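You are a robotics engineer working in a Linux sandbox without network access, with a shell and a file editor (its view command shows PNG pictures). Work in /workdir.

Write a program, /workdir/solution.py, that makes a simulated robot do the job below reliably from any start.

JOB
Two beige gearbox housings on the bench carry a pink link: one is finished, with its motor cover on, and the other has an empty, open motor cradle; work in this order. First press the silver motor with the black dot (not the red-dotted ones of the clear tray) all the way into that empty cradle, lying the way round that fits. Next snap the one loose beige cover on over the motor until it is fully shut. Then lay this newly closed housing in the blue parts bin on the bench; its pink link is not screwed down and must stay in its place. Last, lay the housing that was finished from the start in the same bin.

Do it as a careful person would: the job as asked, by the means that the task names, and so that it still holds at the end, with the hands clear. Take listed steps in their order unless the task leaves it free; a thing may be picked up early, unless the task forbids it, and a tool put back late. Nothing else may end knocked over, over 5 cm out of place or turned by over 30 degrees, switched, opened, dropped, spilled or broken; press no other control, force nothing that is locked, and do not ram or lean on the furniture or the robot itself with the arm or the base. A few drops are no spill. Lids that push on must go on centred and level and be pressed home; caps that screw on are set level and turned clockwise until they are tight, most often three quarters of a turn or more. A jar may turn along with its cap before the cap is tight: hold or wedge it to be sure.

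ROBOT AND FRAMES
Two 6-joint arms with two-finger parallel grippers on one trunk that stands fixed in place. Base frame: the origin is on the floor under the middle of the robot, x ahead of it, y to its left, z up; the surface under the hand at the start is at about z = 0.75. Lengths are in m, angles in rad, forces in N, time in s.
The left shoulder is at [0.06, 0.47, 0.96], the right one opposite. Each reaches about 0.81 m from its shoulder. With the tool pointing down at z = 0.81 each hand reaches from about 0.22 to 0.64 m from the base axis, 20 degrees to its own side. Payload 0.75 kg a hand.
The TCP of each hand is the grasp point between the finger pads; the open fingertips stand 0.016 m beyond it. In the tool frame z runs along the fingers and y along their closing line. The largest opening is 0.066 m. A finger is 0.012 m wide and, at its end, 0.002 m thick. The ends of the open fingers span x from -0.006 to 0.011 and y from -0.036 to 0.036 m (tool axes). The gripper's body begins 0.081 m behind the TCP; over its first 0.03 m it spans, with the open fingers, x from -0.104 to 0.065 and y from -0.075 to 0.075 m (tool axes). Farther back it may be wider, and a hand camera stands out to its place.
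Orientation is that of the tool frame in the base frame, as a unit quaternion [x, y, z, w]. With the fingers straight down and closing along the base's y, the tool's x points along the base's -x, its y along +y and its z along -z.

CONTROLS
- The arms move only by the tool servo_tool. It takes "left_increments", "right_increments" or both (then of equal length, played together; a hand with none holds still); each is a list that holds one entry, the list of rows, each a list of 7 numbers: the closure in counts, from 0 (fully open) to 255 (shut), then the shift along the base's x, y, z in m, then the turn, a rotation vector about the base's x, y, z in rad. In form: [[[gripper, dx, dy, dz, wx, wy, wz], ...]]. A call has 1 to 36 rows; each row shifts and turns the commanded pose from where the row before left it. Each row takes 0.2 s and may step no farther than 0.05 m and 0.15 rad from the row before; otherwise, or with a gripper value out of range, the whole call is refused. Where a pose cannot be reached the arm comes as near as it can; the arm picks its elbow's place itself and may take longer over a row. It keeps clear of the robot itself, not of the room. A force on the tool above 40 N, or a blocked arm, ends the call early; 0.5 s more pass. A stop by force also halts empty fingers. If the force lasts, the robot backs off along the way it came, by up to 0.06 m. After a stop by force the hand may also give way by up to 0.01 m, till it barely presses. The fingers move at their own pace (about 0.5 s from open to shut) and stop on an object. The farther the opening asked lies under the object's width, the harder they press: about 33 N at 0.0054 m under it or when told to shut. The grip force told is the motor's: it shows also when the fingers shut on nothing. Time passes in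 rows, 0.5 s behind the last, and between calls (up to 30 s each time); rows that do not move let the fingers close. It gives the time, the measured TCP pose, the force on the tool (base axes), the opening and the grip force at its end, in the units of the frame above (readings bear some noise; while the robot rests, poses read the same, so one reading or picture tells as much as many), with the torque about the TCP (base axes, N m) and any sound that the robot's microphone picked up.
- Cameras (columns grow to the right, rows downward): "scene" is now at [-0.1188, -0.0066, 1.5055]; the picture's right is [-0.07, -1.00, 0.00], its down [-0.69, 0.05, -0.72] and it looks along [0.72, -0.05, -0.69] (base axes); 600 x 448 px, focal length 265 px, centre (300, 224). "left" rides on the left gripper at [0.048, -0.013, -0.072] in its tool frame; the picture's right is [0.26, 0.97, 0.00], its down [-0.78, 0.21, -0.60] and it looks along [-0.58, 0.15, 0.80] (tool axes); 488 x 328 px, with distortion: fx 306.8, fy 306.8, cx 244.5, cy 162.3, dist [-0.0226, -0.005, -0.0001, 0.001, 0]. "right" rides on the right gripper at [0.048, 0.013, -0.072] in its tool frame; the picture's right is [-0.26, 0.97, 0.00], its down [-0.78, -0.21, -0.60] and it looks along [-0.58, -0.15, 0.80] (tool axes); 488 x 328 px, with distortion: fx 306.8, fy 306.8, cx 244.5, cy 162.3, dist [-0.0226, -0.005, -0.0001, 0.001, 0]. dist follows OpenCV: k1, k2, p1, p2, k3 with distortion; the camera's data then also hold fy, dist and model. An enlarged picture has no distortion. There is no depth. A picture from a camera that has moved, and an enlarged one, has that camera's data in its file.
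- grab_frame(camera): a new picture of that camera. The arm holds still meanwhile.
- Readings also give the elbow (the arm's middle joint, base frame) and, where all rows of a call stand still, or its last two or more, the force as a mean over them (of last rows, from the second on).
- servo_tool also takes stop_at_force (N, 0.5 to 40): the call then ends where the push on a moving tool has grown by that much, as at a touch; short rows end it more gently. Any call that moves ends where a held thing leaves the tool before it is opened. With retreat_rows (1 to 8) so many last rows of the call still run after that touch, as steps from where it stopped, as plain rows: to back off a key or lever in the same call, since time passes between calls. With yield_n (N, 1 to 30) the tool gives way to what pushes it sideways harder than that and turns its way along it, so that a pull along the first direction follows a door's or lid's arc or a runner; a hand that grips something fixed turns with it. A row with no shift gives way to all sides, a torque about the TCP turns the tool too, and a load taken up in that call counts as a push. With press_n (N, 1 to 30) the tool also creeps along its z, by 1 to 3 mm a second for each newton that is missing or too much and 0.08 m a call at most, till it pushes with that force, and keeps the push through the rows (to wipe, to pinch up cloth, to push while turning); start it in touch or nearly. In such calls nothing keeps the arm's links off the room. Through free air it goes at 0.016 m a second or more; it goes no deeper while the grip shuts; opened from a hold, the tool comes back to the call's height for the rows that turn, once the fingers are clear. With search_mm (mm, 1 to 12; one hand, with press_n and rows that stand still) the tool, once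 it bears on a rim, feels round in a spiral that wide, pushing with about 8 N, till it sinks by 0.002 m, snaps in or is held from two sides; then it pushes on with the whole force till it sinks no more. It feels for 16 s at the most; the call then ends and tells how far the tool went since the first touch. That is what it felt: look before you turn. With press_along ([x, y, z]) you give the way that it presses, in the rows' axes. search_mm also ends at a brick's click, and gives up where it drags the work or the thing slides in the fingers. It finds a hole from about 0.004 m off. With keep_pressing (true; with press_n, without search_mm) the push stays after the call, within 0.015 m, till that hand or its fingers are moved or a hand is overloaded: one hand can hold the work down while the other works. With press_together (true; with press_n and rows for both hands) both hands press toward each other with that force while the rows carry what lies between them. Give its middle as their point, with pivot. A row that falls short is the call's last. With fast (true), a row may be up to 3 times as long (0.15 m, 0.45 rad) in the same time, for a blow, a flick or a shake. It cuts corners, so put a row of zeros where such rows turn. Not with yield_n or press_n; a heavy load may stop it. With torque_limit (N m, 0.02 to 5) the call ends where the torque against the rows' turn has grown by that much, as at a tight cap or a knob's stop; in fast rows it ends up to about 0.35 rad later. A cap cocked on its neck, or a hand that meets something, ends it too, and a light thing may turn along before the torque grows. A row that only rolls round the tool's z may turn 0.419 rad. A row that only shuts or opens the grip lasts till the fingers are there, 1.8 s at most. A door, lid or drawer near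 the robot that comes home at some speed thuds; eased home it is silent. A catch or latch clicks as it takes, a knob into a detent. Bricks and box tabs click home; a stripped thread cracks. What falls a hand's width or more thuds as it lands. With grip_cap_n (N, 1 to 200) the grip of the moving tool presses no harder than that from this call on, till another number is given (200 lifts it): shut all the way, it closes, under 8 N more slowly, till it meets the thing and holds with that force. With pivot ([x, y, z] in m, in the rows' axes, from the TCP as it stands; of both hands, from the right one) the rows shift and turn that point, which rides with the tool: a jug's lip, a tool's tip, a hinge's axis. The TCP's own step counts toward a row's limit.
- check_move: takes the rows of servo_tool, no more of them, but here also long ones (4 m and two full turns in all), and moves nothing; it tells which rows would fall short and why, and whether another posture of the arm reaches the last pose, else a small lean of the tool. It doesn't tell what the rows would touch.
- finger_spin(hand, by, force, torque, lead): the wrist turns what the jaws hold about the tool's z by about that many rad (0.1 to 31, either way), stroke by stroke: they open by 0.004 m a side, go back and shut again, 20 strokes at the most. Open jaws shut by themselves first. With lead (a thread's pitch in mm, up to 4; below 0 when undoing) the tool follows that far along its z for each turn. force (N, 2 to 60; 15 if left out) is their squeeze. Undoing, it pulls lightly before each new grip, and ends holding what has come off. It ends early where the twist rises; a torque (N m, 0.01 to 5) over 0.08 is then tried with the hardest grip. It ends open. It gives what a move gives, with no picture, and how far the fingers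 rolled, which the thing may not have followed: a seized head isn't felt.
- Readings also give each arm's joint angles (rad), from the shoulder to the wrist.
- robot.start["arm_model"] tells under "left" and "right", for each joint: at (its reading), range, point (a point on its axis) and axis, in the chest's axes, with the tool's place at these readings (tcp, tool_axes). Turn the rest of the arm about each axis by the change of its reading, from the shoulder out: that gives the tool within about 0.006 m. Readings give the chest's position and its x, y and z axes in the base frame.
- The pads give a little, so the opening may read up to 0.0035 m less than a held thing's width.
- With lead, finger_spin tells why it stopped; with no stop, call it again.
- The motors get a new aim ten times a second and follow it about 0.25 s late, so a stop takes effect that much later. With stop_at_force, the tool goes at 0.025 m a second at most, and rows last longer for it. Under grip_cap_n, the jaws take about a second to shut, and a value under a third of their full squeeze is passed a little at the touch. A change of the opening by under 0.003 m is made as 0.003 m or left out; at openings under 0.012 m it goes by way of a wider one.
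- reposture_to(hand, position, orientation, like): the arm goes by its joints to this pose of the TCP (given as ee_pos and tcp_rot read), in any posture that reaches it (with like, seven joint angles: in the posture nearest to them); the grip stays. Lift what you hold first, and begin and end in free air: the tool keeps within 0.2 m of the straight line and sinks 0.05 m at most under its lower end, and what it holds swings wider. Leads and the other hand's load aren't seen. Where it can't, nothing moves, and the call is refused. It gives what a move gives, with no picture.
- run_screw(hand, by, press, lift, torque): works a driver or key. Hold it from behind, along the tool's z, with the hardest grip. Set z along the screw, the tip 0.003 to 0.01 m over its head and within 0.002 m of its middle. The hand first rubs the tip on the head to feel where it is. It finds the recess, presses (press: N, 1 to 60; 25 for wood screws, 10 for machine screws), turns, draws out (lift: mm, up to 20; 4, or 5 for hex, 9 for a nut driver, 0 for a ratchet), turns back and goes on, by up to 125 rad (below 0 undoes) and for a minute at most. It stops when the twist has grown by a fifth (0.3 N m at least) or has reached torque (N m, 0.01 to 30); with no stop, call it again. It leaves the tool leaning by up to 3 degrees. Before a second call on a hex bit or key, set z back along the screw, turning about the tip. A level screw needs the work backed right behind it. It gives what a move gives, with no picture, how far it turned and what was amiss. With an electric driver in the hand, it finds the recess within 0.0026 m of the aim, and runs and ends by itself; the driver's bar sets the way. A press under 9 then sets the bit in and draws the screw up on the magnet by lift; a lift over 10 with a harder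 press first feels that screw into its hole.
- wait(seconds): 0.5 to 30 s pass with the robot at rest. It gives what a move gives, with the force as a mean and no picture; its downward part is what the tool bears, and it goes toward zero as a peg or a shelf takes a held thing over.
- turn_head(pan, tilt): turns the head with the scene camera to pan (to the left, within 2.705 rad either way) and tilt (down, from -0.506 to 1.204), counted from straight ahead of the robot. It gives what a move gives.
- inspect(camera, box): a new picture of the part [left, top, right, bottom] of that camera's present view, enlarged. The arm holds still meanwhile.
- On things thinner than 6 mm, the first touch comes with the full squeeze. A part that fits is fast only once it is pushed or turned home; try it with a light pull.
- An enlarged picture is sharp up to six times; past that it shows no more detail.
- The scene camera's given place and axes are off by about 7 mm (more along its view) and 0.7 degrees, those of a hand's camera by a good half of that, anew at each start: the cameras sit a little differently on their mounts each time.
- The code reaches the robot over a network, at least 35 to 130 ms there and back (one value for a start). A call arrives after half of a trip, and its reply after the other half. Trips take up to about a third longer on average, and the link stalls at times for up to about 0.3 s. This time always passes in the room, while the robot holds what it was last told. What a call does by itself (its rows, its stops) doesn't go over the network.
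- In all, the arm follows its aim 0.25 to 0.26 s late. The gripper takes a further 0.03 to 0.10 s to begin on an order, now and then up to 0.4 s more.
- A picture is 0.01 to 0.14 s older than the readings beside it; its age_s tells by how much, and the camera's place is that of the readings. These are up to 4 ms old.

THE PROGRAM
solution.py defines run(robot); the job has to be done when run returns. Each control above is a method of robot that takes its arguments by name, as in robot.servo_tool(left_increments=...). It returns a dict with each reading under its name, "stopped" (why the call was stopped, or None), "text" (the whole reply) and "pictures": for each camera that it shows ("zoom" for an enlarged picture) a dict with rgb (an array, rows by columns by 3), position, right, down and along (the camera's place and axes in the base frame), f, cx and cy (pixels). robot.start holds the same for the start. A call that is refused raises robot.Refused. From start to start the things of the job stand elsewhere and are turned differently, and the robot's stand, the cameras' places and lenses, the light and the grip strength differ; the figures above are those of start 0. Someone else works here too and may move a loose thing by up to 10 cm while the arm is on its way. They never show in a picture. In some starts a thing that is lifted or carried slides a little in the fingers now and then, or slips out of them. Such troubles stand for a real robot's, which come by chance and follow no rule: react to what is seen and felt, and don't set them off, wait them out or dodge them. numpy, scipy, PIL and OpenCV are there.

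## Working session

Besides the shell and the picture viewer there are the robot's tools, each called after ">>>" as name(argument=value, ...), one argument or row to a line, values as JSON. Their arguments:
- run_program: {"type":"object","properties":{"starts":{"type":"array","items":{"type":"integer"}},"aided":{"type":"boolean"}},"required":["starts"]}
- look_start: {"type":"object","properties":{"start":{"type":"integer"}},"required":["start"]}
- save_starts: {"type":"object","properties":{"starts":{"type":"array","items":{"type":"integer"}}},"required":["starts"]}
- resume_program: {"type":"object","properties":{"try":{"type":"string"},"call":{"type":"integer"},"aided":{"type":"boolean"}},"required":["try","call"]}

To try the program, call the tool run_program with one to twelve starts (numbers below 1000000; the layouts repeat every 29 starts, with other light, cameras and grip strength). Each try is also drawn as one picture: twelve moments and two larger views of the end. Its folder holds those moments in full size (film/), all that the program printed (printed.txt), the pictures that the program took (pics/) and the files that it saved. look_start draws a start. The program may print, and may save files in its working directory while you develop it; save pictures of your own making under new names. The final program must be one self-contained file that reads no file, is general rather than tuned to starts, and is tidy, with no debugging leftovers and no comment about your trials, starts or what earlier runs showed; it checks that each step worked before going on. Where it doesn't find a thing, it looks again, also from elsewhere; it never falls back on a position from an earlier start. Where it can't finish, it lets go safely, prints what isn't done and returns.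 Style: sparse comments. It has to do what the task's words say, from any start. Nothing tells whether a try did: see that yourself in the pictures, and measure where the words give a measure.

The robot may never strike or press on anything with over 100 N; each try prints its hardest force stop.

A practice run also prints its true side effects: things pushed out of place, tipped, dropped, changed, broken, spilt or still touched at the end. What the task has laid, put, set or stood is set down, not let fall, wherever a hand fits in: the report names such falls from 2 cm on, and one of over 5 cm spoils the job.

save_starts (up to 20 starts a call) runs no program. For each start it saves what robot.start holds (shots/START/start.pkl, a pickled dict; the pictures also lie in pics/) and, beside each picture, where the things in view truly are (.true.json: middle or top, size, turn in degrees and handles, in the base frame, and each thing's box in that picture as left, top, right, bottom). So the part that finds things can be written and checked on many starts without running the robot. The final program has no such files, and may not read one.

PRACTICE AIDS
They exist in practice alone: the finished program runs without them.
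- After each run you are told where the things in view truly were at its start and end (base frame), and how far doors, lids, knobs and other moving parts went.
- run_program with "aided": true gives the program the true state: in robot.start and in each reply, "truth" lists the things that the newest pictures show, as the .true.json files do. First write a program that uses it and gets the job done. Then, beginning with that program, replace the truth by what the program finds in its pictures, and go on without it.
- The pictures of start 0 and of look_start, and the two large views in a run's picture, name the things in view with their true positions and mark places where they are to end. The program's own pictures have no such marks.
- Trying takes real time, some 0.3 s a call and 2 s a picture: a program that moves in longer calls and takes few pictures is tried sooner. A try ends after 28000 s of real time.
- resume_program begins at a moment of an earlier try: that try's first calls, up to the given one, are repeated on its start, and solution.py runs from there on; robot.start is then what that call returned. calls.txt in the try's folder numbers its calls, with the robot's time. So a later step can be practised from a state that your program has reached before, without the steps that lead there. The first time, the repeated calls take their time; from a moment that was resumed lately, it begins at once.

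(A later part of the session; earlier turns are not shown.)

```bash
cd /workdir && cat src/c_fit.py src/d_models.py
```

```text
# ---------------------------------------------------------------- fitting edge models to pictures

YELLOW, BRIGHT, ORANGE, CONTRAST, BLUE = range(5)


class Model:
    """Edge samples in mm. Seen from outside, an edge has the higher value of its channel on its left."""

    def __init__(self, step, hull):
        self.step, self.hull, self.parts = step, hull, []

    def edge(self, points, channel=YELLOW, face=UP, limb=False, weight=1.0):
        P = np.asarray(points, float)
        run = np.r_[0, np.cumsum(np.linalg.norm(np.diff(P, axis=0), axis=1))]
        n = max(1, round(run[-1] / self.step))
        at = lambda s: np.column_stack([np.interp(s, run, P[:, k]) for k in range(3)])
        s = (np.arange(n) + 0.5) * run[-1] / n
        along = at(s + 0.05) - at(s - 0.05)
        along /= np.linalg.norm(along, axis=1)[:, None]
        faces = face(at(s), along) if callable(face) else np.tile(face, (n, 1))
        self.parts.append((at(s) * MM, along, faces, np.full(n, channel), np.full(n, limb), np.full(n, weight)))

    def done(self):
        self.X, self.along, self.face, self.channel, self.limb, self.weight = map(np.concatenate, zip(*self.parts))
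        self.centre = self.hull.mean(0)
        return self


def outward(X, along):
    return np.cross(along, UP)


def arc(x, y, z, r, a0=0, a1=360):
    a = np.radians(np.linspace(a0, a1, 25))
    return np.column_stack([x + r * np.cos(a), y + r * np.sin(a), np.full(25, z)])


def oblong(x0, x1, y0, y1, z, r=0.01):
    P = np.vstack([arc(x1 - r, y1 - r, z, r, 0, 90), arc(x0 + r, y1 - r, z, r, 90, 180),
                   arc(x0 + r, y0 + r, z, r, 180, 270), arc(x1 - r, y0 + r, z, r, 270, 360)])
    return np.vstack([P, P[:1]])


class Camera:
    def __init__(self, T, f, c, size):
        self.T, self.f, self.c, self.size = T, f, c, size

    def project(self, X):
        Y = apply(inv(self.T), X)
        return self.c + self.f * Y[..., :2] / np.maximum(Y[..., 2:], 1e-3)

    def ray(self, uv):
        return self.T[:3, :3] @ np.r_[(np.asarray(uv) - self.c) / self.f, 1]

    def on_level(self, uv, z):
        d = self.ray(uv)
        return self.T[:3, 3] + d * (z - self.T[2, 3]) / d[2]

    def scale(self, X):
        return self.f / max(apply(inv(self.T), X)[2], 0.02)


class View(Camera):
    """An undistorted picture, white-balanced on the bench."""

    def __init__(self, picture, T=None, white=None):
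        rgb = picture["rgb"].astype(np.float32)
        if T is None:
            T = pose(picture["position"], frame(picture["right"], picture["down"], picture["along"]))
        super().__init__(T, picture["f"], np.array([picture["cx"], picture["cy"]]) - 0.5, np.array(rgb.shape[1::-1]))
        self.white = bench_white(rgb) if white is None else white
        self.rgb = rgb / self.white
        r, g, b = self.rgb.transpose(2, 0, 1)
        self.planes = np.dstack([1.6 * (0.75 * g + 0.25 * r - b), (r + g + b) / 3, r - b, b - r])
        self.hidden = np.zeros(rgb.shape[:2], np.uint8)
        self.blurs = {}

    def outline(self, X):
        return cv2.convexHull(np.clip(self.project(X), -9000, 9000).round().astype(np.int32))

    def mask(self, hulls, margin=0):
        m = np.zeros_like(self.hidden)
        for X in hulls:
            cv2.fillConvexPoly(m, self.outline(X), 1)
            if margin:
                cv2.polylines(m, [self.outline(X)], True, 1, max(1, int(2 * margin * self.scale(X.mean(0)))))
        return m

    def without(self, hulls, margin=0.7 * MM):
        other = object.__new__(View)
        other.__dict__.update(self.__dict__, hidden=self.hidden | self.mask(hulls, margin))
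        return other

    def shows(self, uv):
        i = np.clip(uv.round().astype(int), 0, self.size - 1)
        return np.all((uv > 2) & (uv < self.size - 3), axis=-1) & (self.hidden[i[..., 1], i[..., 0]] == 0)

    def blurred(self, sigma):
        sigma = 0.7 * 1.5 ** max(0, round(np.log(max(sigma, 0.7) / 0.7) / np.log(1.5)))
        if sigma not in self.blurs:
            self.blurs[sigma] = cv2.GaussianBlur(self.planes, (0, 0), sigma)
        return self.blurs[sigma], sigma

    def colour(self, X):
        uv = self.project(X)
        return sample(self.rgb, uv[None])[0][self.shows(uv)]


def bench_white(rgb):
    px = rgb[::4, ::4].reshape(-1, 3)
    level = px.mean(1)
    grey = (np.ptp(px, axis=1) < 0.3 * level) & (level > 70)
    if grey.sum() < 100:
        return np.full(3, 150, np.float32)
    px = px[grey]
    return np.median(px[px.mean(1) >= np.median(px.mean(1))], axis=0)


def sample(image, uv):
    uv = uv.astype(np.float32)
    return cv2.remap(image, uv[..., 0], uv[..., 1], cv2.INTER_LINEAR, borderMode=cv2.BORDER_REPLICATE)


def facing(view, model, T):
    """Samples turned to the camera: their indices, pixels and left-hand normals."""
    sight = apply(inv(T), view.T[:3, 3]) - model.X
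    sight /= np.linalg.norm(sight, axis=1)[:, None]
    cos = (sight * model.face).sum(1)
    i = np.flatnonzero(np.where(model.limb, np.abs(cos) < 0.053, cos > 0.06))
    uv = view.project(apply(T, model.X[i]))
    t = view.project(apply(T, model.X[i] + 1e-4 * model.along[i])) - uv
    t /= np.linalg.norm(t, axis=1)[:, None] + 1e-12
    return i, uv, np.column_stack([t[:, 1], -t[:, 0]])


def response(change, channel):
    pick = np.array([0, 1, 2, 1, 3])[channel].reshape(-1, *[1] * (change.ndim - 1))
    g = np.take_along_axis(change, pick, -1)[..., 0]
    either = channel == CONTRAST
    g[either] = np.hypot(g[either], 1.5 * change[either][..., 2])
    return g


def match_edges(view, model, T, reach):
    i, uv, n = facing(view, model, T)
    seen = view.shows(uv)
    i, uv, n = i[seen], uv[seen], n[seen]
    if not len(i):
        return i, uv, n, np.zeros(0)
    span = max(reach * view.scale(apply(T, model.centre)), 2.0)
    planes, sigma = view.blurred(span / 7)
    s = np.linspace(-span, span, 29)
    line = uv[:, None] + n[:, None] * s[None, :, None]
    d = n[:, None] * sigma
    g = response(sample(planes, line + d) - sample(planes, line - d), model.channel[i])
    peak = (g[:, 1:-1] >= g[:, :-2]) & (g[:, 1:-1] > g[:, 2:]) & (g[:, 1:-1] > 0.02) & view.shows(line[:, 1:-1])
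    merit = np.where(peak, np.sqrt(np.abs(g[:, 1:-1])) * np.exp(-(s[1:-1] / span) ** 2), 0)
    k, rows = merit.argmax(1) + 1, np.arange(len(i))
    a, b, c = g[rows, k - 1], g[rows, k], g[rows, k + 1]
    at = s[k] + (s[1] - s[0]) * np.clip(0.5 * (a - c) / np.minimum(a - 2 * b + c, -1e-9), -1, 1)
    return i, uv + n * at[:, None], n, np.where(merit.max(1) > 0, np.clip(b / 0.1, 0, 1), 0)


class Fit:
    def __init__(self, T, score, count):
        self.T, self.score, self.count = T, score, count


def fit(views, model, T, reaches=(2.5, 1.5, 0.9, 0.6, 0.5), firm=(20, 20, 20, 0.2, 0.2, 0.5), prior=None):
    """Refines a pose. firm: how far it may stray from the prior, in mm and rad along the model's axes."""
    prior = T if prior is None else prior
    stiff = 1 / (np.array(firm) * [MM, MM, MM, 1, 1, 1])
    about = pose(model.centre)
    score = count = 0
    for reach in np.array(reaches) * MM:
        found = [(v, *match_edges(v, model, T, reach)) for v in views]
        for _ in range(4):
            D = inv(prior @ about) @ T @ about
            H, b = np.diag(stiff ** 2), -stiff ** 2 * np.r_[D[:3, 3], rotvec(D)]
            good = total = count = 0
            for view, i, uv, n, strength in found:
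                if not len(i):
                    continue
                C = inv(view.T) @ T
                Y = apply(C, model.X[i])
                k = view.f / Y[:, 2:]
                r = ((uv - view.c - k * Y[:, :2]) * n).sum(1)
                g = k * np.column_stack([n, -(n * Y[:, :2]).sum(1) / Y[:, 2]]) @ C[:3, :3]
                J = np.hstack([g, np.cross(model.X[i] - model.centre, g)])
                soft = np.maximum(0.22 * reach * k[:, 0], 0.6)
                w = model.weight[i] * strength / (1 + (r / soft) ** 2) ** 1.5 / (3 * soft) ** 2
                H += J.T @ (J * w[:, None])
                b += J.T @ (w * r)
                near = np.abs(r) < np.maximum(0.25 * MM * k[:, 0], 0.9)
                good += (model.weight[i] * np.minimum(2 * strength, 1) * near).sum()
                total += model.weight[i].sum()
                count += len(i)
            step = np.linalg.solve(H, b)
            T = T @ about @ pose(step[:3], rot(step[3:])) @ inv(about)
            score = good / max(total, 25)
    return Fit(T, score, count)


def seek(view, model, T, span, turns, keep=3, grain=1.0):
    """Rough poses near T, slid on its level by up to span and turned by the given angles, best first."""
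    centre = apply(T, model.centre)
    k = view.scale(centre)
    stride = max(1, round(grain * MM * k))
    planes, sigma = view.blurred(stride)
    gy, gx = (d[::stride, ::stride] * 2 * sigma for d in np.gradient(planes, axis=(0, 1)))
    clear = view.hidden[::stride, ::stride, None] == 0
    m = max(1, int(span * k / stride))
    gx, gy = (np.pad(d * clear, ((2 * m, 2 * m), (2 * m, 2 * m), (0, 0))) for d in (gx, gy))
    rough = []
    for turn in turns:
        S = T @ pose(model.centre, rz(turn)) @ pose(-model.centre)
        i, uv, n = facing(view, model, S)
        cell = (uv / stride).round().astype(int) + m
        usable = np.flatnonzero(np.all((cell >= 0) & (cell < np.array(gx.shape[1::-1]) - 2 * m), axis=1))
        usable = usable[::max(1, len(usable) // 150)]
        if len(usable) < 8:
            continue
        change = np.stack([gx[y:y + 2 * m + 1, x:x + 2 * m + 1] * a + gy[y:y + 2 * m + 1, x:x + 2 * m + 1] * b
                           for (x, y), (a, b) in zip(cell[usable], n[usable].astype(np.float32))])
        g = np.tanh(response(change, model.channel[i[usable]]) / 0.12)
        total = np.tensordot(model.weight[i[usable]], g, 1) / len(usable)
        y, x = np.unravel_index(total.argmax(), total.shape)
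        there = view.on_level(view.project(centre) + stride * np.array([x - m, y - m]), centre[2])
        rough.append((total.max(), shifted(S, there - centre)))
    return [S for _, S in sorted(rough, key=lambda r: -r[0])[:keep]]


# ---------------------------------------------------------------- the parts, in mm, z = 0 where they stand

MOTOR_SEAT = pose(np.array([-13, 39, 2]) * MM)
COVER_SEAT = pose(np.array([0, 42.3, 9.76]) * MM)
BIN_HALF, BIN_RIM, BIN_WALL, BIN_FLOOR = np.array([75, 100]), 75, 3, 4


def cover_top(m, offset=(0, 0, 0)):
    m.edge(oblong(-25.95, 25.95, -17.6, 17.6, 12.5, 3.44) + offset)
    for x in -19.25 + 3.62 * np.arange(5):
        m.edge(oblong(x - 0.69, x + 0.69, -9.06, 4.52, 12.2, 0.68)[::-1] + offset)


def cover_model():
    m = Model(1.0, box_corners((-26, 26), (-17.6, 17.6), (3, 12.5)))
    cover_top(m)
    for side in ([[25.86, -14, 4.05], [25.86, 0, 4.05]], [[-25.86, 0, 4.05], [-25.86, -14, 4.05]],
                 [[15, 17.67, 4.05], [-15, 17.67, 4.05]]):
        m.edge(side, face=outward)
    return m.done()


def housing_model(cradle=False, cover=False):
    m = Model(1.5, box_corners((-26, 26), (-60, 60), (0, 19)))
    rim, deck, box = 13.39, 9.44, 19.16

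    def rear(z, inset=0):
        return np.vstack([arc(15.5, 49.52, z, 10.48 - inset, 0, 90), arc(-15.5, 49.52, z, 10.48 - inset, 90, 180)])

    def front(z):
        return np.vstack([arc(-22.16, -56.18, z, 3.82, 180, 270), arc(22.16, -56.18, z, 3.82, 270, 360)])

    m.edge(np.vstack([rear(0), front(0), rear(0)[:1]]), face=outward)
    m.edge([[-25.98, 22, rim], [-25.98, -18.4, rim]])
    m.edge([[25.98, -18.4, rim], [25.98, 6, rim]])
    m.edge(np.vstack([[-25.98, -18.4, box], [-25.98, -60, box], front(box)[25:], [25.98, -44, box]]))
    for hole in ((-17.02, 12.99, deck, 1.42), (-23.56, -30.41, box, 0.71), (-21.07, -10.93, 14.51, 0.9)):
        m.edge(arc(*hole)[::-1])
    m.edge([[x, y, 9.56] for x, y in ((-4.78, 8.77), (5.75, 8.77), (5.75, -0.59), (-4.78, -0.59), (-4.78, 1.62),
                                      (4.23, 1.62), (4.23, 6.3), (-4.78, 6.3), (-4.78, 8.77))])
    m.edge(oblong(15.09, 16.88, -39.74, -29.74, box)[::-1])
    if cradle:
        m.edge(np.vstack([[25.98, 26, rim], rear(rim), [-25.98, 22, rim]]))
        m.edge(np.vstack([[24.36, 27, rim], rear(rim, 1.62), [-24.36, 26, rim]])[::-1])
        for x, y, z, outer, inner in ((7, 39, 19.45, 3.68, 1.91), (19.04, 51.97, 14.42, 2.48, 0.9)):
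            m.edge(arc(x, y, z, outer))
            m.edge(arc(x, y, z, inner)[::-1])
        m.edge([[-0.6, 26, 11.51], [-0.6, 54.29, 11.51], [-8, 54.29, 11.51]])
        m.edge([[-2.04, 53, 11.51], [-2.04, 27, 11.51]])
        m.edge([[-9.49, 23.2, deck], [-9.49, 16.65, deck], [-16.51, 16.65, deck], [-16.51, 23.2, deck]])
    if cover:
        cover_top(m, COVER_SEAT[:3, 3] / MM)
    return m.done()


def motor_model():
    m = Model(0.7, box_corners((-10, 10), (-11.9, 11.9), (0, 15)))
    flat = np.arcsin(0.75)

    def section(y, radius=10, start=-1):
        t = np.linspace(start * flat, flat, 12)
        half = np.column_stack([radius * np.cos(t), np.full(12, y), 7.5 + radius * np.sin(t)])
        return np.vstack([half, half[::-1] * [-1, 1, 1]])

    def radial(X, along):
        n = np.cross([0, -1, 0], along)
        return n * np.sign((n * (X - [0, 0, 7.5])).sum(1))[:, None]

    m.edge(arc(0, 4.08, 15, 2.89)[::-1], BRIGHT, weight=2)
    m.edge(oblong(-3.93, 3.93, -10.25, -9.25, 15, 0.4)[::-1], BRIGHT)
    m.edge(section(6.81, start=0.4), BRIGHT, radial)
    m.edge(section(-11.87), CONTRAST, radial)
    m.edge(section(11.87, 9.82), CONTRAST, radial)
    for s in (-1, 1):
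        m.edge(oblong(4.37 * s - 0.95, 4.37 * s + 0.95, 8.41, 11.87, 15.23), ORANGE, weight=2)
        m.edge([[6.6 * s, -10.9, 15], [6.6 * s, 5.8, 15]], CONTRAST, weight=0.5)
        for t in np.radians(np.arange(-45, 46, 6)):
            n = np.array([s * np.cos(t), 0, np.sin(t)])
            m.edge([10 * n + [0, -10.9, 7.5], 10 * n + [0, 3.8, 7.5]], CONTRAST, n, True, 0.5)
    return m.done()


def bin_model():
    x, y = BIN_HALF
    m = Model(5.0, box_corners((-x, x), (-y, y), (0, BIN_RIM)))
    m.edge(oblong(-x, x, -y, y, BIN_RIM, 8), CONTRAST)
    m.edge(oblong(BIN_WALL - x, x - BIN_WALL, BIN_WALL - y, y - BIN_WALL, BIN_RIM, 5), CONTRAST, weight=0.5)
    m.edge(oblong(-x, x, -y, y, 0, 8), BLUE, outward)
    return m.done()


def fingertip_model(width):
    m = Model(0.8, box_corners((-5, 5), (-33, 33), (-20, 0)))
    for s in (-1, 1):
        y = s * (width / MM / 2 + 0.06)
        outer = [[10.38, y + 9.34 * s, -22], [4.97, y + 2.28 * s, 0]]
        inner = [[4.97, y, 0], [-4.97, y, 0], [-10.38, y + 1.25 * s, -22]]
        for points in (outer, inner):
            m.edge(points[::-s], BRIGHT, -UP)
    return m.done()


def finger_hulls(width):
    hulls = []
    for s in (-1, 1):
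        y = s * width / MM / 2
        hulls += [np.vstack([box_corners((-5, 5), (y, y + 2.3 * s), [0]), box_corners((-21, 21), (y, y + 25 * s), [-60])]),
                  box_corners((-29, 23), (y + 3 * s, y + 27 * s), (-58, -80))]
    return hulls


HOUSING_OPEN, HOUSING_SHUT = housing_model(cradle=True), housing_model(cover=True)
HOUSING_BASE, COVER, MOTOR, BIN = housing_model(), cover_model(), motor_model(), bin_model()
```

```bash
cd /workdir && cat src/e_arm.py
```

```text
# ---------------------------------------------------------------- arms

OPEN = 66 * MM
TRAVEL = BENCH + 0.11
JOINT_FRICTION = np.array([0.0028, 0.022, 0.009, 0.0015, 0.003, 0.005])
STIFFNESS = np.array([200, 200, 220, 50, 50, 50])
PRELOAD = np.array([0.001, 0.013, 0.003, 0, 0, 0])
WRIST_JOINTS = np.arange(6) > 2
CREEP = np.array([0.001, 0.0025, 0.0015, 0.004, 0.004, 0.005])
ERROR_SPREAD = np.array([0.02, 0.012, 0.015, 0.05, 0.05, 0.05, 0.015, 0.015, 0.002])


def fewest_joints(A, wanted):
    """Solves A x = wanted nearly enough, with as few of the three unknowns as will do."""
    for count in range(4):
        options = [np.linalg.lstsq(A * np.isin(range(3), used), wanted, rcond=1e-3)[0].round(6)
                   for used in itertools.combinations(range(3), count)]
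        x = min(options, key=lambda x: norm(A @ x - wanted))
        if np.abs(A @ x - wanted).max() < 0.7:
            break
    return x


class Arm:
    """Poses are those of the point between the fingertips, corrected for the joints' offsets as far as learnt."""

    def __init__(self, rig, name):
        self.rig, self.name, self.side = rig, name, SIDE[name]
        self.error, self.sightings = np.zeros(9), []
        self.closure, self.load, self.hold = 0, None, None
        self.aim = pose(self.now()[:3, 3], DOWN)
        self.lead = np.column_stack([np.zeros(6), JOINT_FRICTION])
        self.doubt = np.array([np.diag([0.01, 0.15 * b]) ** 2 for b in JOINT_FRICTION])
        self.lens = self.mount = self.white = None

    def sense(self, what):
        return self.rig.reading[f"{self.name}_{what}"]

    def reported(self):
        return pose(self.sense("ee_pos"), Rotation.from_quat(self.sense("tcp_rot")).as_matrix()) @ TIP

    def joints(self):
        q = np.delete(self.sense("joint angles"), 2)
        J = jacobian(q, self.side)
        return q + J.T @ np.linalg.solve(J @ J.T + 0.3 * np.eye(3), (self.reported() - forward(q, self.side))[:3, 3])

    def at(self, q, error):
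        return shifted(forward(q + error[:6], self.side), error[6:])

    def now(self):
        return self.at(self.joints(), self.error)

    def solve(self, T):
        return inverse(shifted(T, -self.error[6:]), self.side) - self.error[:6]

    def play(self, aims, **options):
        rows = []
        for T in aims:
            A, B = self.aim @ inv(TIP), T @ inv(TIP)
            step = np.r_[(B - A)[:3, 3], rotvec(B[:3, :3] @ A[:3, :3].T)]
            n = int(max(norm(step[:3]) / 0.049, norm(step[3:]) / 0.148)) + 1
            rows += [[self.closure, *map(float, step / n)]] * n
            self.aim = T
        for i in range(0, len(rows), 36):
            reply = self.rig.call("servo_tool", **{self.name + "_increments": [rows[i:i + 36]]}, **options)
            if reply["stopped"]:
                self.aim = self.reported()
                raise Trouble(f"the {self.name} arm stopped: {reply['stopped']}")

    def follow(self, poses, free=True):
        """Each joint's command leads it by its sag and friction, both learnt from the moves through free air."""
        start = q = self.joints()
        way, aims = np.zeros(6), []
        for T in poses:
            goal = np.clip(self.solve(T), LOWEST + [0, 0, ELBOW_BEND + 0.12, 0, 0, 0], HIGHEST)
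            way = np.where(np.abs(goal - q) > 4e-4, np.sign(goal - q), way)
            q = goal
            aims.append(q + self.lead[:, 0] + way * self.lead[:, 1])
        self.play([forward(a, self.side) for a in aims + aims[-1:] + [q + self.lead[:, 0]]])
        reached = self.joints()
        self.doubt[:, 0, 0] += (0.015 * norm((reached - start)[1:])) ** 2 + 0.0003 ** 2
        for j in np.flatnonzero(WRIST_JOINTS | (way != 0) & (np.abs(reached - start) > 0.01)) if free else ():
            h = np.array([1, way[j]])
            gain = self.doubt[j] @ h / (h @ self.doubt[j] @ h + 0.0018 ** 2)
            self.lead[j] += gain * np.clip(aims[-1][j] - reached[j] - h @ self.lead[j], -0.02, 0.02)
            self.doubt[j] -= np.outer(gain, h @ self.doubt[j])

    def line(self, A, B, pace):
        """Poses from A to B: the tip goes straight, the hand turns as its joints do, eased in and out."""
        qa, qb = self.solve(A), self.solve(B)
        swing = np.abs(qb - qa).max()
        n = max(1, int(np.ceil(1.3 * max(apart(A, B)[0] / pace, swing / (4 * pace)) - 0.2)))
        t = np.arange(1, n) / n
        return [pose(A[:3, 3] + s * (B - A)[:3, 3],
                     (blend(A, B, s) if swing < 0.6 else self.at(qa + s * (qb - qa), self.error))[:3, :3])
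                for s in t - 0.3 * np.sin(2 * np.pi * t) / (2 * np.pi)] + [B]

    def move(self, *goals, pace=0.03, within=None, free=True):
        stops = [self.now(), *goals]
        self.follow([T for A, B in zip(stops, stops[1:]) for T in self.line(A, B, pace)], free)
        if within is not None:
            self.settle(goals[-1], within)

    def urge(self, change, rows=1):
        command = inverse(self.aim, self.side)
        self.play([forward(command + change * min(k / rows, 1), self.side) for k in range(1, rows + 2)])

    def sinking(self):
        """The tip's way for each unit of depth when the shoulder alone lowers it."""
        way = jacobian(self.joints(), self.side)[:, 1]
        return way / -way[2]

    def sink(self, depth):
        """Lowers the tip by the shoulder alone, which keeps its way straight; gives up at a light push."""
        level, shoulder_only = self.now()[2, 3] - depth, np.eye(6)[1]
        lever = -jacobian(self.joints(), self.side)[2, 1]
        self.urge(shoulder_only * (PRELOAD[1] + max(0, depth - 2 * MM) / lever), 3)
        for _ in range(14):
            if self.now()[2, 3] < level + 0.5 * MM:
                break
            self.urge(shoulder_only * 0.8 * MM / lever)
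        self.urge(-shoulder_only * PRELOAD[1])

    def swung(self, T, shift):
        """The pose that the wrist alone makes of T to shift the tip sideways."""
        lever = T[:3, :3] @ (TIP[:3, 3] + UP * WRIST)
        axis = np.cross(UP, shift) / lever[2]
        return pose(T[:3, 3] + (rot(axis) - np.eye(3)) @ lever, rot(axis) @ T[:3, :3])

    def swing(self, shift):
        start, way = self.now()[:3, 3], shift / norm(shift)
        for _ in range(5):
            left = norm(shift) - (self.now()[:3, 3] - start) @ way
            if left < 0.6 * MM:
                break
            self.play([self.swung(self.aim, way * left * t) for t in (1 / 3, 2 / 3, 1, 1)])

    def settle(self, goal, within):
        """Creeps to within the given distances along the goal's axes: a joint that is off is urged till it gives."""
        within = np.broadcast_to(within, 3)
        way = np.zeros(6)
        for _ in range(24):
            q, miss = self.joints(), (goal - self.now())[:3, 3]
            step = self.solve(goal) - q
            if norm(miss) > 0.025 or np.abs(step).max() > 0.25:
                break
            step[3:] *= np.abs(step[3:]) > 0.01 + 6 * within.min()
            if np.all(np.abs(miss @ goal[:3, :3]) < within) and not step[3:].any():
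                break
            J = goal[:3, :3].T @ jacobian(q, self.side) / within[:, None]
            step[:3] = fewest_joints(J[:, :3], miss @ goal[:3, :3] / within - J[:, 3:] @ step[3:])
            change, way = np.sign(step) - way, np.sign(step)
            if np.abs(inverse(self.aim, self.side) - q - step - self.lead[:, 0]).max() > 0.06:
                break
            self.urge(np.where(change, change * PRELOAD + 0.8 * step, way * CREEP))
        if way.any():
            self.urge(-way * PRELOAD)
        if apart(self.now(), goal)[0] > within.max() + 3 * MM:
            raise Trouble(f"the {self.name} hand does not get to its place")

    def bear_on(self, goal, force):
        """Aims at goal, and beyond it by as much as the joints give under a downward force."""
        q = self.solve(goal)
        way = np.sign(q - self.solve(raised(goal, 0.01))) * [0, 1, 0.5, 0, 0, 0]
        give = -force * jacobian(q, self.side)[2] / STIFFNESS
        self.play([blend(self.aim, forward(q + self.lead[:, 0] + way * self.lead[:, 1] + give, self.side), t) for t in (0.5, 1, 1, 1)])

    def travel(self, goal, within=None):
        here = self.now()
        shift, turn = apart(here, goal)
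        near = shift < 0.05 and turn < 0.3 and min(here[2, 3], goal[2, 3]) > BENCH + 0.028
        via = [raised(T, TRAVEL - T[2, 3]) for T in (here, goal) if T[2, 3] < TRAVEL - 0.01 and not near]
        self.move(*via, goal, pace=0.036, within=within)

    def park(self):
        home = pose((0.3, -0.47 * self.side, BENCH + 0.16), rz(0.8 * self.side) @ DOWN)
        if apart(self.now(), home)[0] > 0.05:
            self.travel(home)

    def spread(self, width):
        self.closure = int(np.clip(round(255 * (1 - width / OPEN)), 0, 255))

    def squeeze(self, force):
        self.spread(0)
        self.play([self.aim] * 4, grip_cap_n=force)

    def let_go(self, width):
        self.spread(width)
        self.load = self.hold = None
        self.play([self.aim] * 2)

    def eye(self, T):
        """What the hand's camera would cover with the hand at T."""
        return Camera(T @ self.mount, *self.lens)

    def look(self, points=None, margin=6 * MM):
        """An enlarged picture round the given points, with the fingers masked."""
        here = self.now()
        picture = self.rig.enlarged(self.name, self.eye(here), points, margin, 3)
        view = View(picture, here @ self.mount, self.white)
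        return view.without([apply(here, X) for X in finger_hulls(self.sense("width"))])

    def calibrate(self):
        """Finds the camera's true place from the fingertips in its picture."""
        view = View(self.rig.robot.grab_frame(camera=self.name)["pictures"][self.name])
        self.lens, self.mount, self.white = (view.f, view.c, view.size), inv(self.reported()) @ view.T, view.white
        for turn in (0.7, 0.7, -2.1, 0):
            here, view = self.now(), self.look()
            view.hidden[:] = 0
            model = fingertip_model(self.sense("width"))
            best = max((fit([view], model, here @ pose(np.array(d) * MM), (7, 5, 3, 2, 1, 0.6, 0.5),
                            (10, 10, 10, 0.006, 0.006, 0.006), here)
                        for d in itertools.product((-8, 0, 8), (-5, 5), (-8, 0, 8))), key=lambda f: f.score)
            if best.score > 0.8:
                self.mount = inv(best.T) @ view.T
                return
            self.move(pose(here[:3, 3], rz(-turn * self.side) @ here[:3, :3]))
        raise Trouble(f"the {self.name} camera does not show the fingertips clearly")

    def learn(self, T, level, before, trust=1.0):
        """Refits the offsets to a thing seen at T that lies flat at a known level, and returns its corrected pose.

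        before: the number of an earlier sighting of it in the same place, or its pose in the scene camera."""
        relative = inv(self.now()) @ T
        self.sightings.append((self.joints(), relative, level, before, trust))

        def misfit(error):
            places = [self.at(q, error) @ C for q, C, *_ in self.sightings]
            rows = [error / ERROR_SPREAD]
            for S, (_, _, z, other, weight) in zip(places, self.sightings):
                rows.append(weight * np.r_[(S[2, 3] - z) / MM, S[:2, 2] / 0.008])
                if other is not None:
                    other, spread = (places[other], 1) if isinstance(other, int) else (other, 5)
                    rows.append(weight / spread * np.r_[(S - other)[:2, 3] / MM, wrap(yaw_of(S) - yaw_of(other)) / 0.005])
            return np.concatenate(rows)

        self.error = least_squares(misfit, self.error, x_scale=ERROR_SPREAD, loss="soft_l1", f_scale=1.5, ftol=1e-4).x
        return self.now() @ relative


class Rig:
    def __init__(self, robot):
        self.robot, self.reading = robot, robot.start
        self.arms = [Arm(self, name) for name in SIDE]

    def call(self, control, **arguments):
        self.reading = getattr(self.robot, control)(**arguments)
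        return self.reading

    def enlarged(self, name, camera, points, margin, most):
        size = camera.size
        box = np.r_[0, 0, size]
        if points is not None:
            uv = np.clip(camera.project(points), 0, size)
            low, high = uv.min(0), uv.max(0)
            part = ((high - low + 2 * margin * camera.scale(points.mean(0))) / size).max()
            half = size * np.clip(part, 1 / most, 1) / 2
            middle = np.clip((low + high) / 2, half, size - half)
            box = np.r_[middle - half, middle + half]
        return self.robot.inspect(camera=name, box=box.round().astype(int).tolist())["pictures"]["zoom"]
```

```bash
cd /workdir && cat src/f_things.py src/g_plan.py src/h_survey.py
```

```text
# ---------------------------------------------------------------- things, and the ways to hold them

TILTS = np.radians([0, 7, -7, 14, -14, 20, -20, 25, -25])


class Box:
    def __init__(self, T, bounds):
        corners = box_corners(*bounds)
        self.T, self.corners = T, apply(T, corners)
        self.inward = inv(T @ pose(corners.mean(0)))
        self.half = np.ptp(corners, axis=0) / 2

    def gap(self, points):
        return (np.abs(apply(self.inward, points)) - self.half).max(1).min()


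class Grip:
    """The hand's pose in a thing's frame; width, opening and release are the fingers' gaps, in mm."""

    def __init__(self, point, closing, tilt, gaps, cost=0.0, lean=0.0):
        self.G = pose(np.array(point) * MM, rz(closing - np.pi / 2) @ rx(lean) @ ry(tilt) @ DOWN)
        self.width, self.opening, self.release = np.array(gaps) * MM
        self.lean = lean
        self.cost = cost + (tilt / (0.2 if tilt > 0 else 0.14)) ** 2 + 6 * bool(lean)


def grips(point, closing, gaps, cost=0.0, leans=(0.0,), tilts=TILTS):
    return [Grip(point, closing + flip, tilt, gaps, cost, lean) for flip in (0, np.pi) for tilt in tilts for lean in leans]


class Thing:
    def __init__(self, name, model, bounds, holds=()):
        self.name, self.model, self.bounds, self.grips = name, model, bounds, holds
        self.T = self.charted = None
        self.seen, self.spurned = {}, []
        self.skin = np.vstack([box_corners(np.linspace(*bounds[0], 6), np.linspace(*bounds[1], 9), bounds[2])])

    def put(self, T, charted=False):
        self.T, self.charted, self.seen = T, T if charted else None, {}

    def boxes(self, T=None):
        return [Box(self.T if T is None else T, self.bounds)]


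class Bin(Thing):
    def __init__(self):
        x, y = BIN_HALF
        walls = [((s * (x - 1.5), d), 0) for s in (-1, 1) for d in (-50, 0, 50)]
        walls += [((d, s * (y - 1.5)), np.pi / 2) for s in (-1, 1) for d in (-30, 0, 30)]
        super().__init__("blue bin", BIN, ((-x, x), (-y, y), (0, BIN_RIM)),
                         [g for p, closing in walls for g in grips((*p, BIN_RIM - 16), closing, (BIN_WALL, 30, 24))])

    def boxes(self, T=None):
        (x, y), z = BIN_HALF, (0, BIN_RIM)
        return [Box(self.T if T is None else T, bounds) for s in (-1, 1) for bounds in
                (((s * x, s * (x - BIN_WALL)), (-y, y), z), ((-x, x), (s * y, s * (y - BIN_WALL)), z))]


def new_motor():
    return Thing("motor", MOTOR, ((-10, 10), (-20, 16), (0, 15)), grips((0, 0, 5.5), 0, (20, 32, 24), leans=(0, 0.2, -0.2)))


def new_cover():
    return Thing("cover", COVER, ((-27.5, 27.5), (-19.5, 17.6), (0, 12.5)), grips((0, -7, 6.5), 0, (52, 64, 59)))


def new_housing(name, model):
    return Thing(name, model, ((-26, 31.5), (-60, 60), (0, 22.3)),
                 grips((0, -11, 4.5), 0, (52, 64, 58)) + grips((10, -39, 12), np.pi / 2, (42, 50, 48), 6, tilts=TILTS[:5]))


# ---------------------------------------------------------------- choosing arm, grip and way

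PLATFORM = Box(np.eye(4), ((-300, 168), (-800, 800), (500, 890)))
LIFTS = (32 * MM, 60 * MM, 95 * MM)


@functools.lru_cache(None)
def hand_points(width):
    half = width / MM / 2
    points = [(e * min(5 + 0.3 * back, 29), s * (half + t * min(2.3 + 0.34 * back, 25.5)), -back)
              for back in range(0, 93, 4) for s in (-1, 1) for e, t in ((-1, 0), (1, 0), (-1, 1), (0, 1), (1, 1))]
    return np.vstack([np.array(points) * MM,
                      box_corners(np.linspace(-40, 20, 6), np.linspace(-75, 75, 13), [-92]),
                      box_corners((-40, 20), (-75, 0, 75), [-120]),
                      box_corners((37, 48, 62), (-25, -8, 8, 25), (-85, -105)),
                      box_corners(np.linspace(-115, -40, 7), (-30, 0, 30), [-110])])


def room(arm, T, width, boxes, load=None):
    """The arm's leeway at T, and the hand's distance from the given boxes and the robot's body."""
    q = arm.solve(T)
    if leeway(q) < 0:
        return -1, 0
    points = hand_points(width)
    gap = PLATFORM.gap(apply(forward(q, arm.side), points)) + 2 * MM
    points = apply(T, points if load is None else np.vstack([points, load]))
    return leeway(q), min([gap] + [box.gap(points) for box in boxes])


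def effort(arm, T, width, boxes, above=0.04):
    play, gap = room(arm, T, width, boxes)
    if play < 0.1 or gap < 3 * MM or leeway(arm.solve(raised(T, above))) < 0.03:
        return np.inf
    return (max(0, 0.45 - play) / 0.14) ** 2 + (max(0, 12 * MM - gap) / (4 * MM)) ** 2


def ways(A, B):
    """Level ways from one hand pose to another, turning either way round: on the go, first or last."""
    turn = yaw_of(B[:3, :3] @ A[:3, :3].T)
    far = norm((B - A)[:3, 3])
    for turn in (turn, turn - np.copysign(2 * np.pi, turn)):
        unturned = pose(B[:3, 3], rz(-turn) @ B[:3, :3])
        go, spin = far / 0.025, abs(turn) / 0.12
        for legs in ([(1, 1, max(go, spin))], [(0, 1, spin), (1, 1, go)], [(1, 0, go), (1, 1, spin)]):
            marks = [np.zeros(2)]
            for *end, rows in legs:
                marks += list(np.linspace(marks[-1], end, int(rows) + 2)[1:])
            yield [pose(blend(A, B, s)[:3, 3], rz(turn * r) @ blend(A, unturned, r)[:3, :3]) for s, r in marks]


def carry_path(arm, thing, hold, width, A, B, boxes):
    """Poses that take a held thing from A to above B, as low as what lies on the way allows."""
    load = apply(inv(hold), thing.skin)
    bare = inv(hold)
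    for way in ways(A, B):
        joints = np.array([arm.solve(T) for T in way])
        if np.abs(np.diff(joints, axis=0)).max() > 1:
            continue
        lifts, path = list(LIFTS), []
        for T in way:
            while lifts:
                S = raised(T, BENCH + lifts[0] - (T @ bare)[2, 3])
                play, gap = room(arm, S, width, boxes, load)
                if play > 0.02 and gap > (3 if T is way[0] or not lifts[1:] else 8) * MM:
                    break
                lifts.pop(0)
            if not lifts:
                break
            last = path[-1] if path else A
            rise = S[2, 3] - last[2, 3]
            if rise > 0.01:
                path += [raised(last, h) for h in np.linspace(0, rise, int(rise / 0.02) + 2)[1:]]
            path.append(S)
        else:
            return path
    return None


class Plan:
    def __init__(self, cost, arm, grip, goal):
        self.cost, self.arm, self.grip, self.goal = cost, arm, grip, goal


def holds(arms, thing, T, boxes):
    """The cost of each arm and grip that can take the thing from T."""
    costs = {(arm, grip): grip.cost + 5 * thing.spurned.count((arm, grip)) + effort(arm, T @ grip.G, grip.opening, boxes)
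             for arm in arms for grip in thing.grips}
    return {key: cost for key, cost in costs.items() if cost < np.inf}


def direct(thing, T, takes, goals, boxes, on_the_way, above=0.04):
    """The cheapest plan that brings the thing from T to one of the goals in one grip."""
    plans = [Plan(cost + effort(arm, goal @ grip.G, grip.release, boxes, above)
                  + 0.3 * norm(arm.solve(goal @ grip.G) - arm.solve(T @ grip.G)), arm, grip, goal)
             for (arm, grip), cost in takes.items() for goal in goals]
    for plan in sorted((p for p in plans if p.cost < np.inf), key=lambda p: p.cost)[:6]:
        G = plan.grip.G
        if carry_path(plan.arm, thing, G, plan.grip.width, T @ G, plan.goal @ G, on_the_way):
            return plan
    return None


# ---------------------------------------------------------------- finding things on the bench

CELL = 2 * MM
CELLS = np.dstack(np.meshgrid(np.arange(0.14, 0.8, CELL), np.arange(-0.5, 0.56, CELL), [BENCH + 0.008], indexing="ij"))
ALL_ROUND = np.radians(np.arange(0, 360, 8))
SLAB = box_corners((50, 153), (-700, 700), (870, 880))
LINK = np.array([(x, y, 17.5) for x, y in ((10.8, 15.5), (12.5, 14.5), (12.5, 16.5), (14.5, 15.5), (17, 10.3), (20.5, 8.7),
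                                           (24.5, 9.7), (27.5, 13), (28.3, 17), (22, 22.3), (18, 20.5), (29.2, 23))]) * MM


def disc(radius):
    return cv2.getStructuringElement(cv2.MORPH_ELLIPSE, (2 * radius + 1,) * 2)


def tints(rgb):
    """Masks of the beige, pink and blue pixels."""
    hue, strength, value = cv2.split(cv2.cvtColor(np.ascontiguousarray(rgb, np.float32), cv2.COLOR_RGB2HSV))
    lit = value > 0.12
    return (lit & (hue > 22) & (hue < 48) & (strength > 0.24), lit & ((hue > 330) | (hue < 10)) & (strength > 0.3),
            lit & (hue > 205) & (hue < 245) & (strength > 0.42))


def search(view, model, T, span, turns, firm, keep=3):
    coarse = model.step > 3
    reaches = (8, 5, 3, 2, 1.5) if coarse else (4, 2.5, 1.5, 0.9, 0.6, 0.5)
    starts = [T] + seek(view, model, T, span, turns, keep, 3 if coarse else 1)
    return max((fit([view], model, S, reaches, firm) for S in starts), key=lambda f: f.score)


class Chart:
    """The bench from above, as one view shows it."""

    def __init__(self, view):
        uv = view.project(CELLS)
        rgb = sample(view.rgb, uv)
        self.seen = view.shows(uv)
        self.beige, self.pink, self.blue = (m & self.seen for m in tints(rgb))
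        self.grey = np.clip(100 * rgb.mean(2), 0, 255).astype(np.uint8)
        ground = np.maximum(cv2.medianBlur(self.grey, 31), 55).astype(np.float32)
        odd = (np.abs(self.grey / ground - 1) > 0.25) | (np.ptp(rgb, axis=2) > 0.2 * rgb.max(2))
        odd = cv2.morphologyEx((odd & self.seen).astype(np.uint8), cv2.MORPH_CLOSE, disc(2))
        self.odd = cv2.morphologyEx(odd, cv2.MORPH_OPEN, disc(2)) > 0

    def blobs(self, mask, least, most):
        """Middles and cells of the patches with an area between least and most, in square mm."""
        n, labels, stats, _ = cv2.connectedComponentsWithStats(mask.astype(np.uint8))
        return [(CELLS[labels == k].mean(0), labels == k) for k in range(1, n) if least < 4 * stats[k, 4] < most]

    def places(self, model):
        """Where a thing of this kind may lie, likeliest first."""
        beige = cv2.morphologyEx((self.beige | self.pink).astype(np.uint8), cv2.MORPH_CLOSE, disc(1)) > 0
        if model is MOTOR:
            taken = cv2.dilate((beige | self.blue | ~self.seen).astype(np.uint8), disc(2)) > 0
            grey = cv2.medianBlur(np.where(taken, 0, self.grey), 3)
            spots = np.min([cv2.morphologyEx(grey, cv2.MORPH_BLACKHAT, shape)
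                            for shape in (disc(11), np.ones((1, 27)), np.ones((27, 1)))], axis=0) * ~taken
            spots = cv2.GaussianBlur(np.maximum(spots.astype(np.float32) - 12, 0), (0, 0), 3.5)
            peaks = (spots == cv2.dilate(spots, disc(9))) & (spots > 2) & (CELLS[..., 0] < 0.62)
            return list(CELLS[peaks][np.argsort(-(spots * (0.7 - CELLS[..., 0]))[peaks])])
        if model is BIN:
            places = [p - (0.03, 0, 0) for p, _ in self.blobs(self.blue, 12000, 90000)]
        elif model is COVER:
            places = [p for p, cells in self.blobs(beige, 600, 4200) if self.beige[cells].mean() > 0.6]
        else:
            around = cv2.blur(self.beige.astype(np.float32), (25, 25))
            edge = cv2.dilate((~self.seen).astype(np.uint8), disc(3)) > 0
            places = [p for p, cells in self.blobs(cv2.dilate(self.pink.astype(np.uint8), disc(2)), 150, 1200)
                      if around[cells].mean() > 0.2]
            places += [p for p, cells in self.blobs(beige, 1500, 12000)
                       if edge[cells].any() and p[0] < 0.3 and self.pink[cells].sum() < 10]
        return sorted(places, key=lambda p: norm(p - (0.3, 0, BENCH)))

    def patch(self, corners, margin):
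        mask = np.zeros(self.odd.shape, np.uint8)
        outline = cv2.convexHull(((corners[:, :2] - CELLS[0, 0, :2]) / CELL)[:, ::-1].round().astype(np.int32))
        cv2.fillConvexPoly(mask, outline, 1)
        cv2.polylines(mask, [outline], True, 1, max(1, int(2 * margin / CELL)))
        return mask > 0

    def bare(self, corners, margin, besides):
        """Whether the bench is seen to be empty there, but for the given boxes."""
        taken = (self.odd | ~self.seen) & self.patch(corners, margin)
        for box in besides if taken.any() else ():
            taken &= ~self.patch(box.corners, 0.02)
        return taken.sum() < 10


def reddish(view, X):
    """The share of the points that look red or pink; None where too few of them are in view."""
    colours = view.colour(X)
    return tints(colours[None])[1].mean() if len(colours) > len(X) / 3 else None


def marked_right(view, thing, T):
    """The motor's dot is not red, and a housing has its pink link."""
    if thing.model is MOTOR:
        return (reddish(view, apply(T, arc(0, 4.08, 15, 1.5) * MM)) or 0) < 0.5
    share = reddish(view, apply(T, LINK)) if thing.model in (HOUSING_OPEN, HOUSING_SHUT) else None
    return share is None or share > 0.3


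class Scout:
    def __init__(self, rig):
        self.rig = rig
        self.chart = self.camera = self.white = self.pan = None

    def aim(self, pan, tilt):
        self.rig.call("turn_head", pan=pan, tilt=tilt)
        view = View(self.rig.robot.grab_frame(camera="scene")["pictures"]["scene"])
        self.camera, self.pan = Camera(view.T, view.f, view.c, view.size), pan

    def zoom(self, points, margin):
        view = View(self.rig.enlarged("scene", self.camera, points, margin, 6), white=self.white)
        self.white = view.white
        return view.without([SLAB])

    def overview(self):
        view = self.zoom(box_corners((190, 740), (-400, 480), [750]), 0)
        self.chart = Chart(view)
        return view

    def identify(self, thing, view, others, enlarge):
        hulls = [apply(other.T, other.model.hull) for other in others]
        view = view.without(hulls, 2 * MM)
        places = Chart(view).places(thing.model)[:6]
        if thing.T is not None:
            places.sort(key=lambda p: norm(p - thing.T[:3, 3]))
        big = thing.model is BIN
        for place in places:
            close = self.zoom(place[None], 0.19 if big else 0.08).without(hulls) if enlarge else view
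            found = search(close, thing.model, lying(*place[:2], 0), 0.05 if big else 0.04, ALL_ROUND[:23 if big else None],
                           (20, 20, 0.3 if enlarge else 3, 0.02, 0.02, 0.5), 4)
            rival = {HOUSING_OPEN: HOUSING_SHUT, HOUSING_SHUT: HOUSING_OPEN}.get(thing.model)
            if rival and fit([close], rival, found.T, (0.9, 0.6), (1, 1, 0.3, 0.01, 0.01, 0.01)).score > found.score:
                continue
            if found.score > (0.45 if big else 0.62) and found.count > 120 and marked_right(close, thing, found.T):
                thing.put(levelled(found.T), charted=enlarge)
                return True
        return False

    def outlooks(self):
        """Views of the bench: the head's usual one, then with the head turned, then from the hands."""
        for arm in self.rig.arms:
            arm.park()
        if self.pan != 0.05:
            self.aim(0.05, 0.7)
        yield self.overview(), True
        for pan in (0.5, -0.4):
            self.aim(pan, 0.62)
            yield self.zoom(box_corners((190, 800), (-500, 560), [750]), 0), True
        for arm in self.rig.arms:
            for x, y in itertools.product((0.26, 0.36), (0.3, 0.17, 0.04)):
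                arm.spread(OPEN)
                arm.travel(pose((x, -y * arm.side, BENCH + 0.15), ry(0.1) @ DOWN))
                yield arm.look(), False
            arm.park()

    def survey(self, things):
        missing, found = list(things), []
        for view, enlarge in self.outlooks():
            for thing in list(missing):
                if self.identify(thing, view, found, enlarge):
                    missing.remove(thing)
                    found.append(thing)
            if not missing:
                return
        raise Trouble(f"the {missing[0].name} is not to be seen")
```

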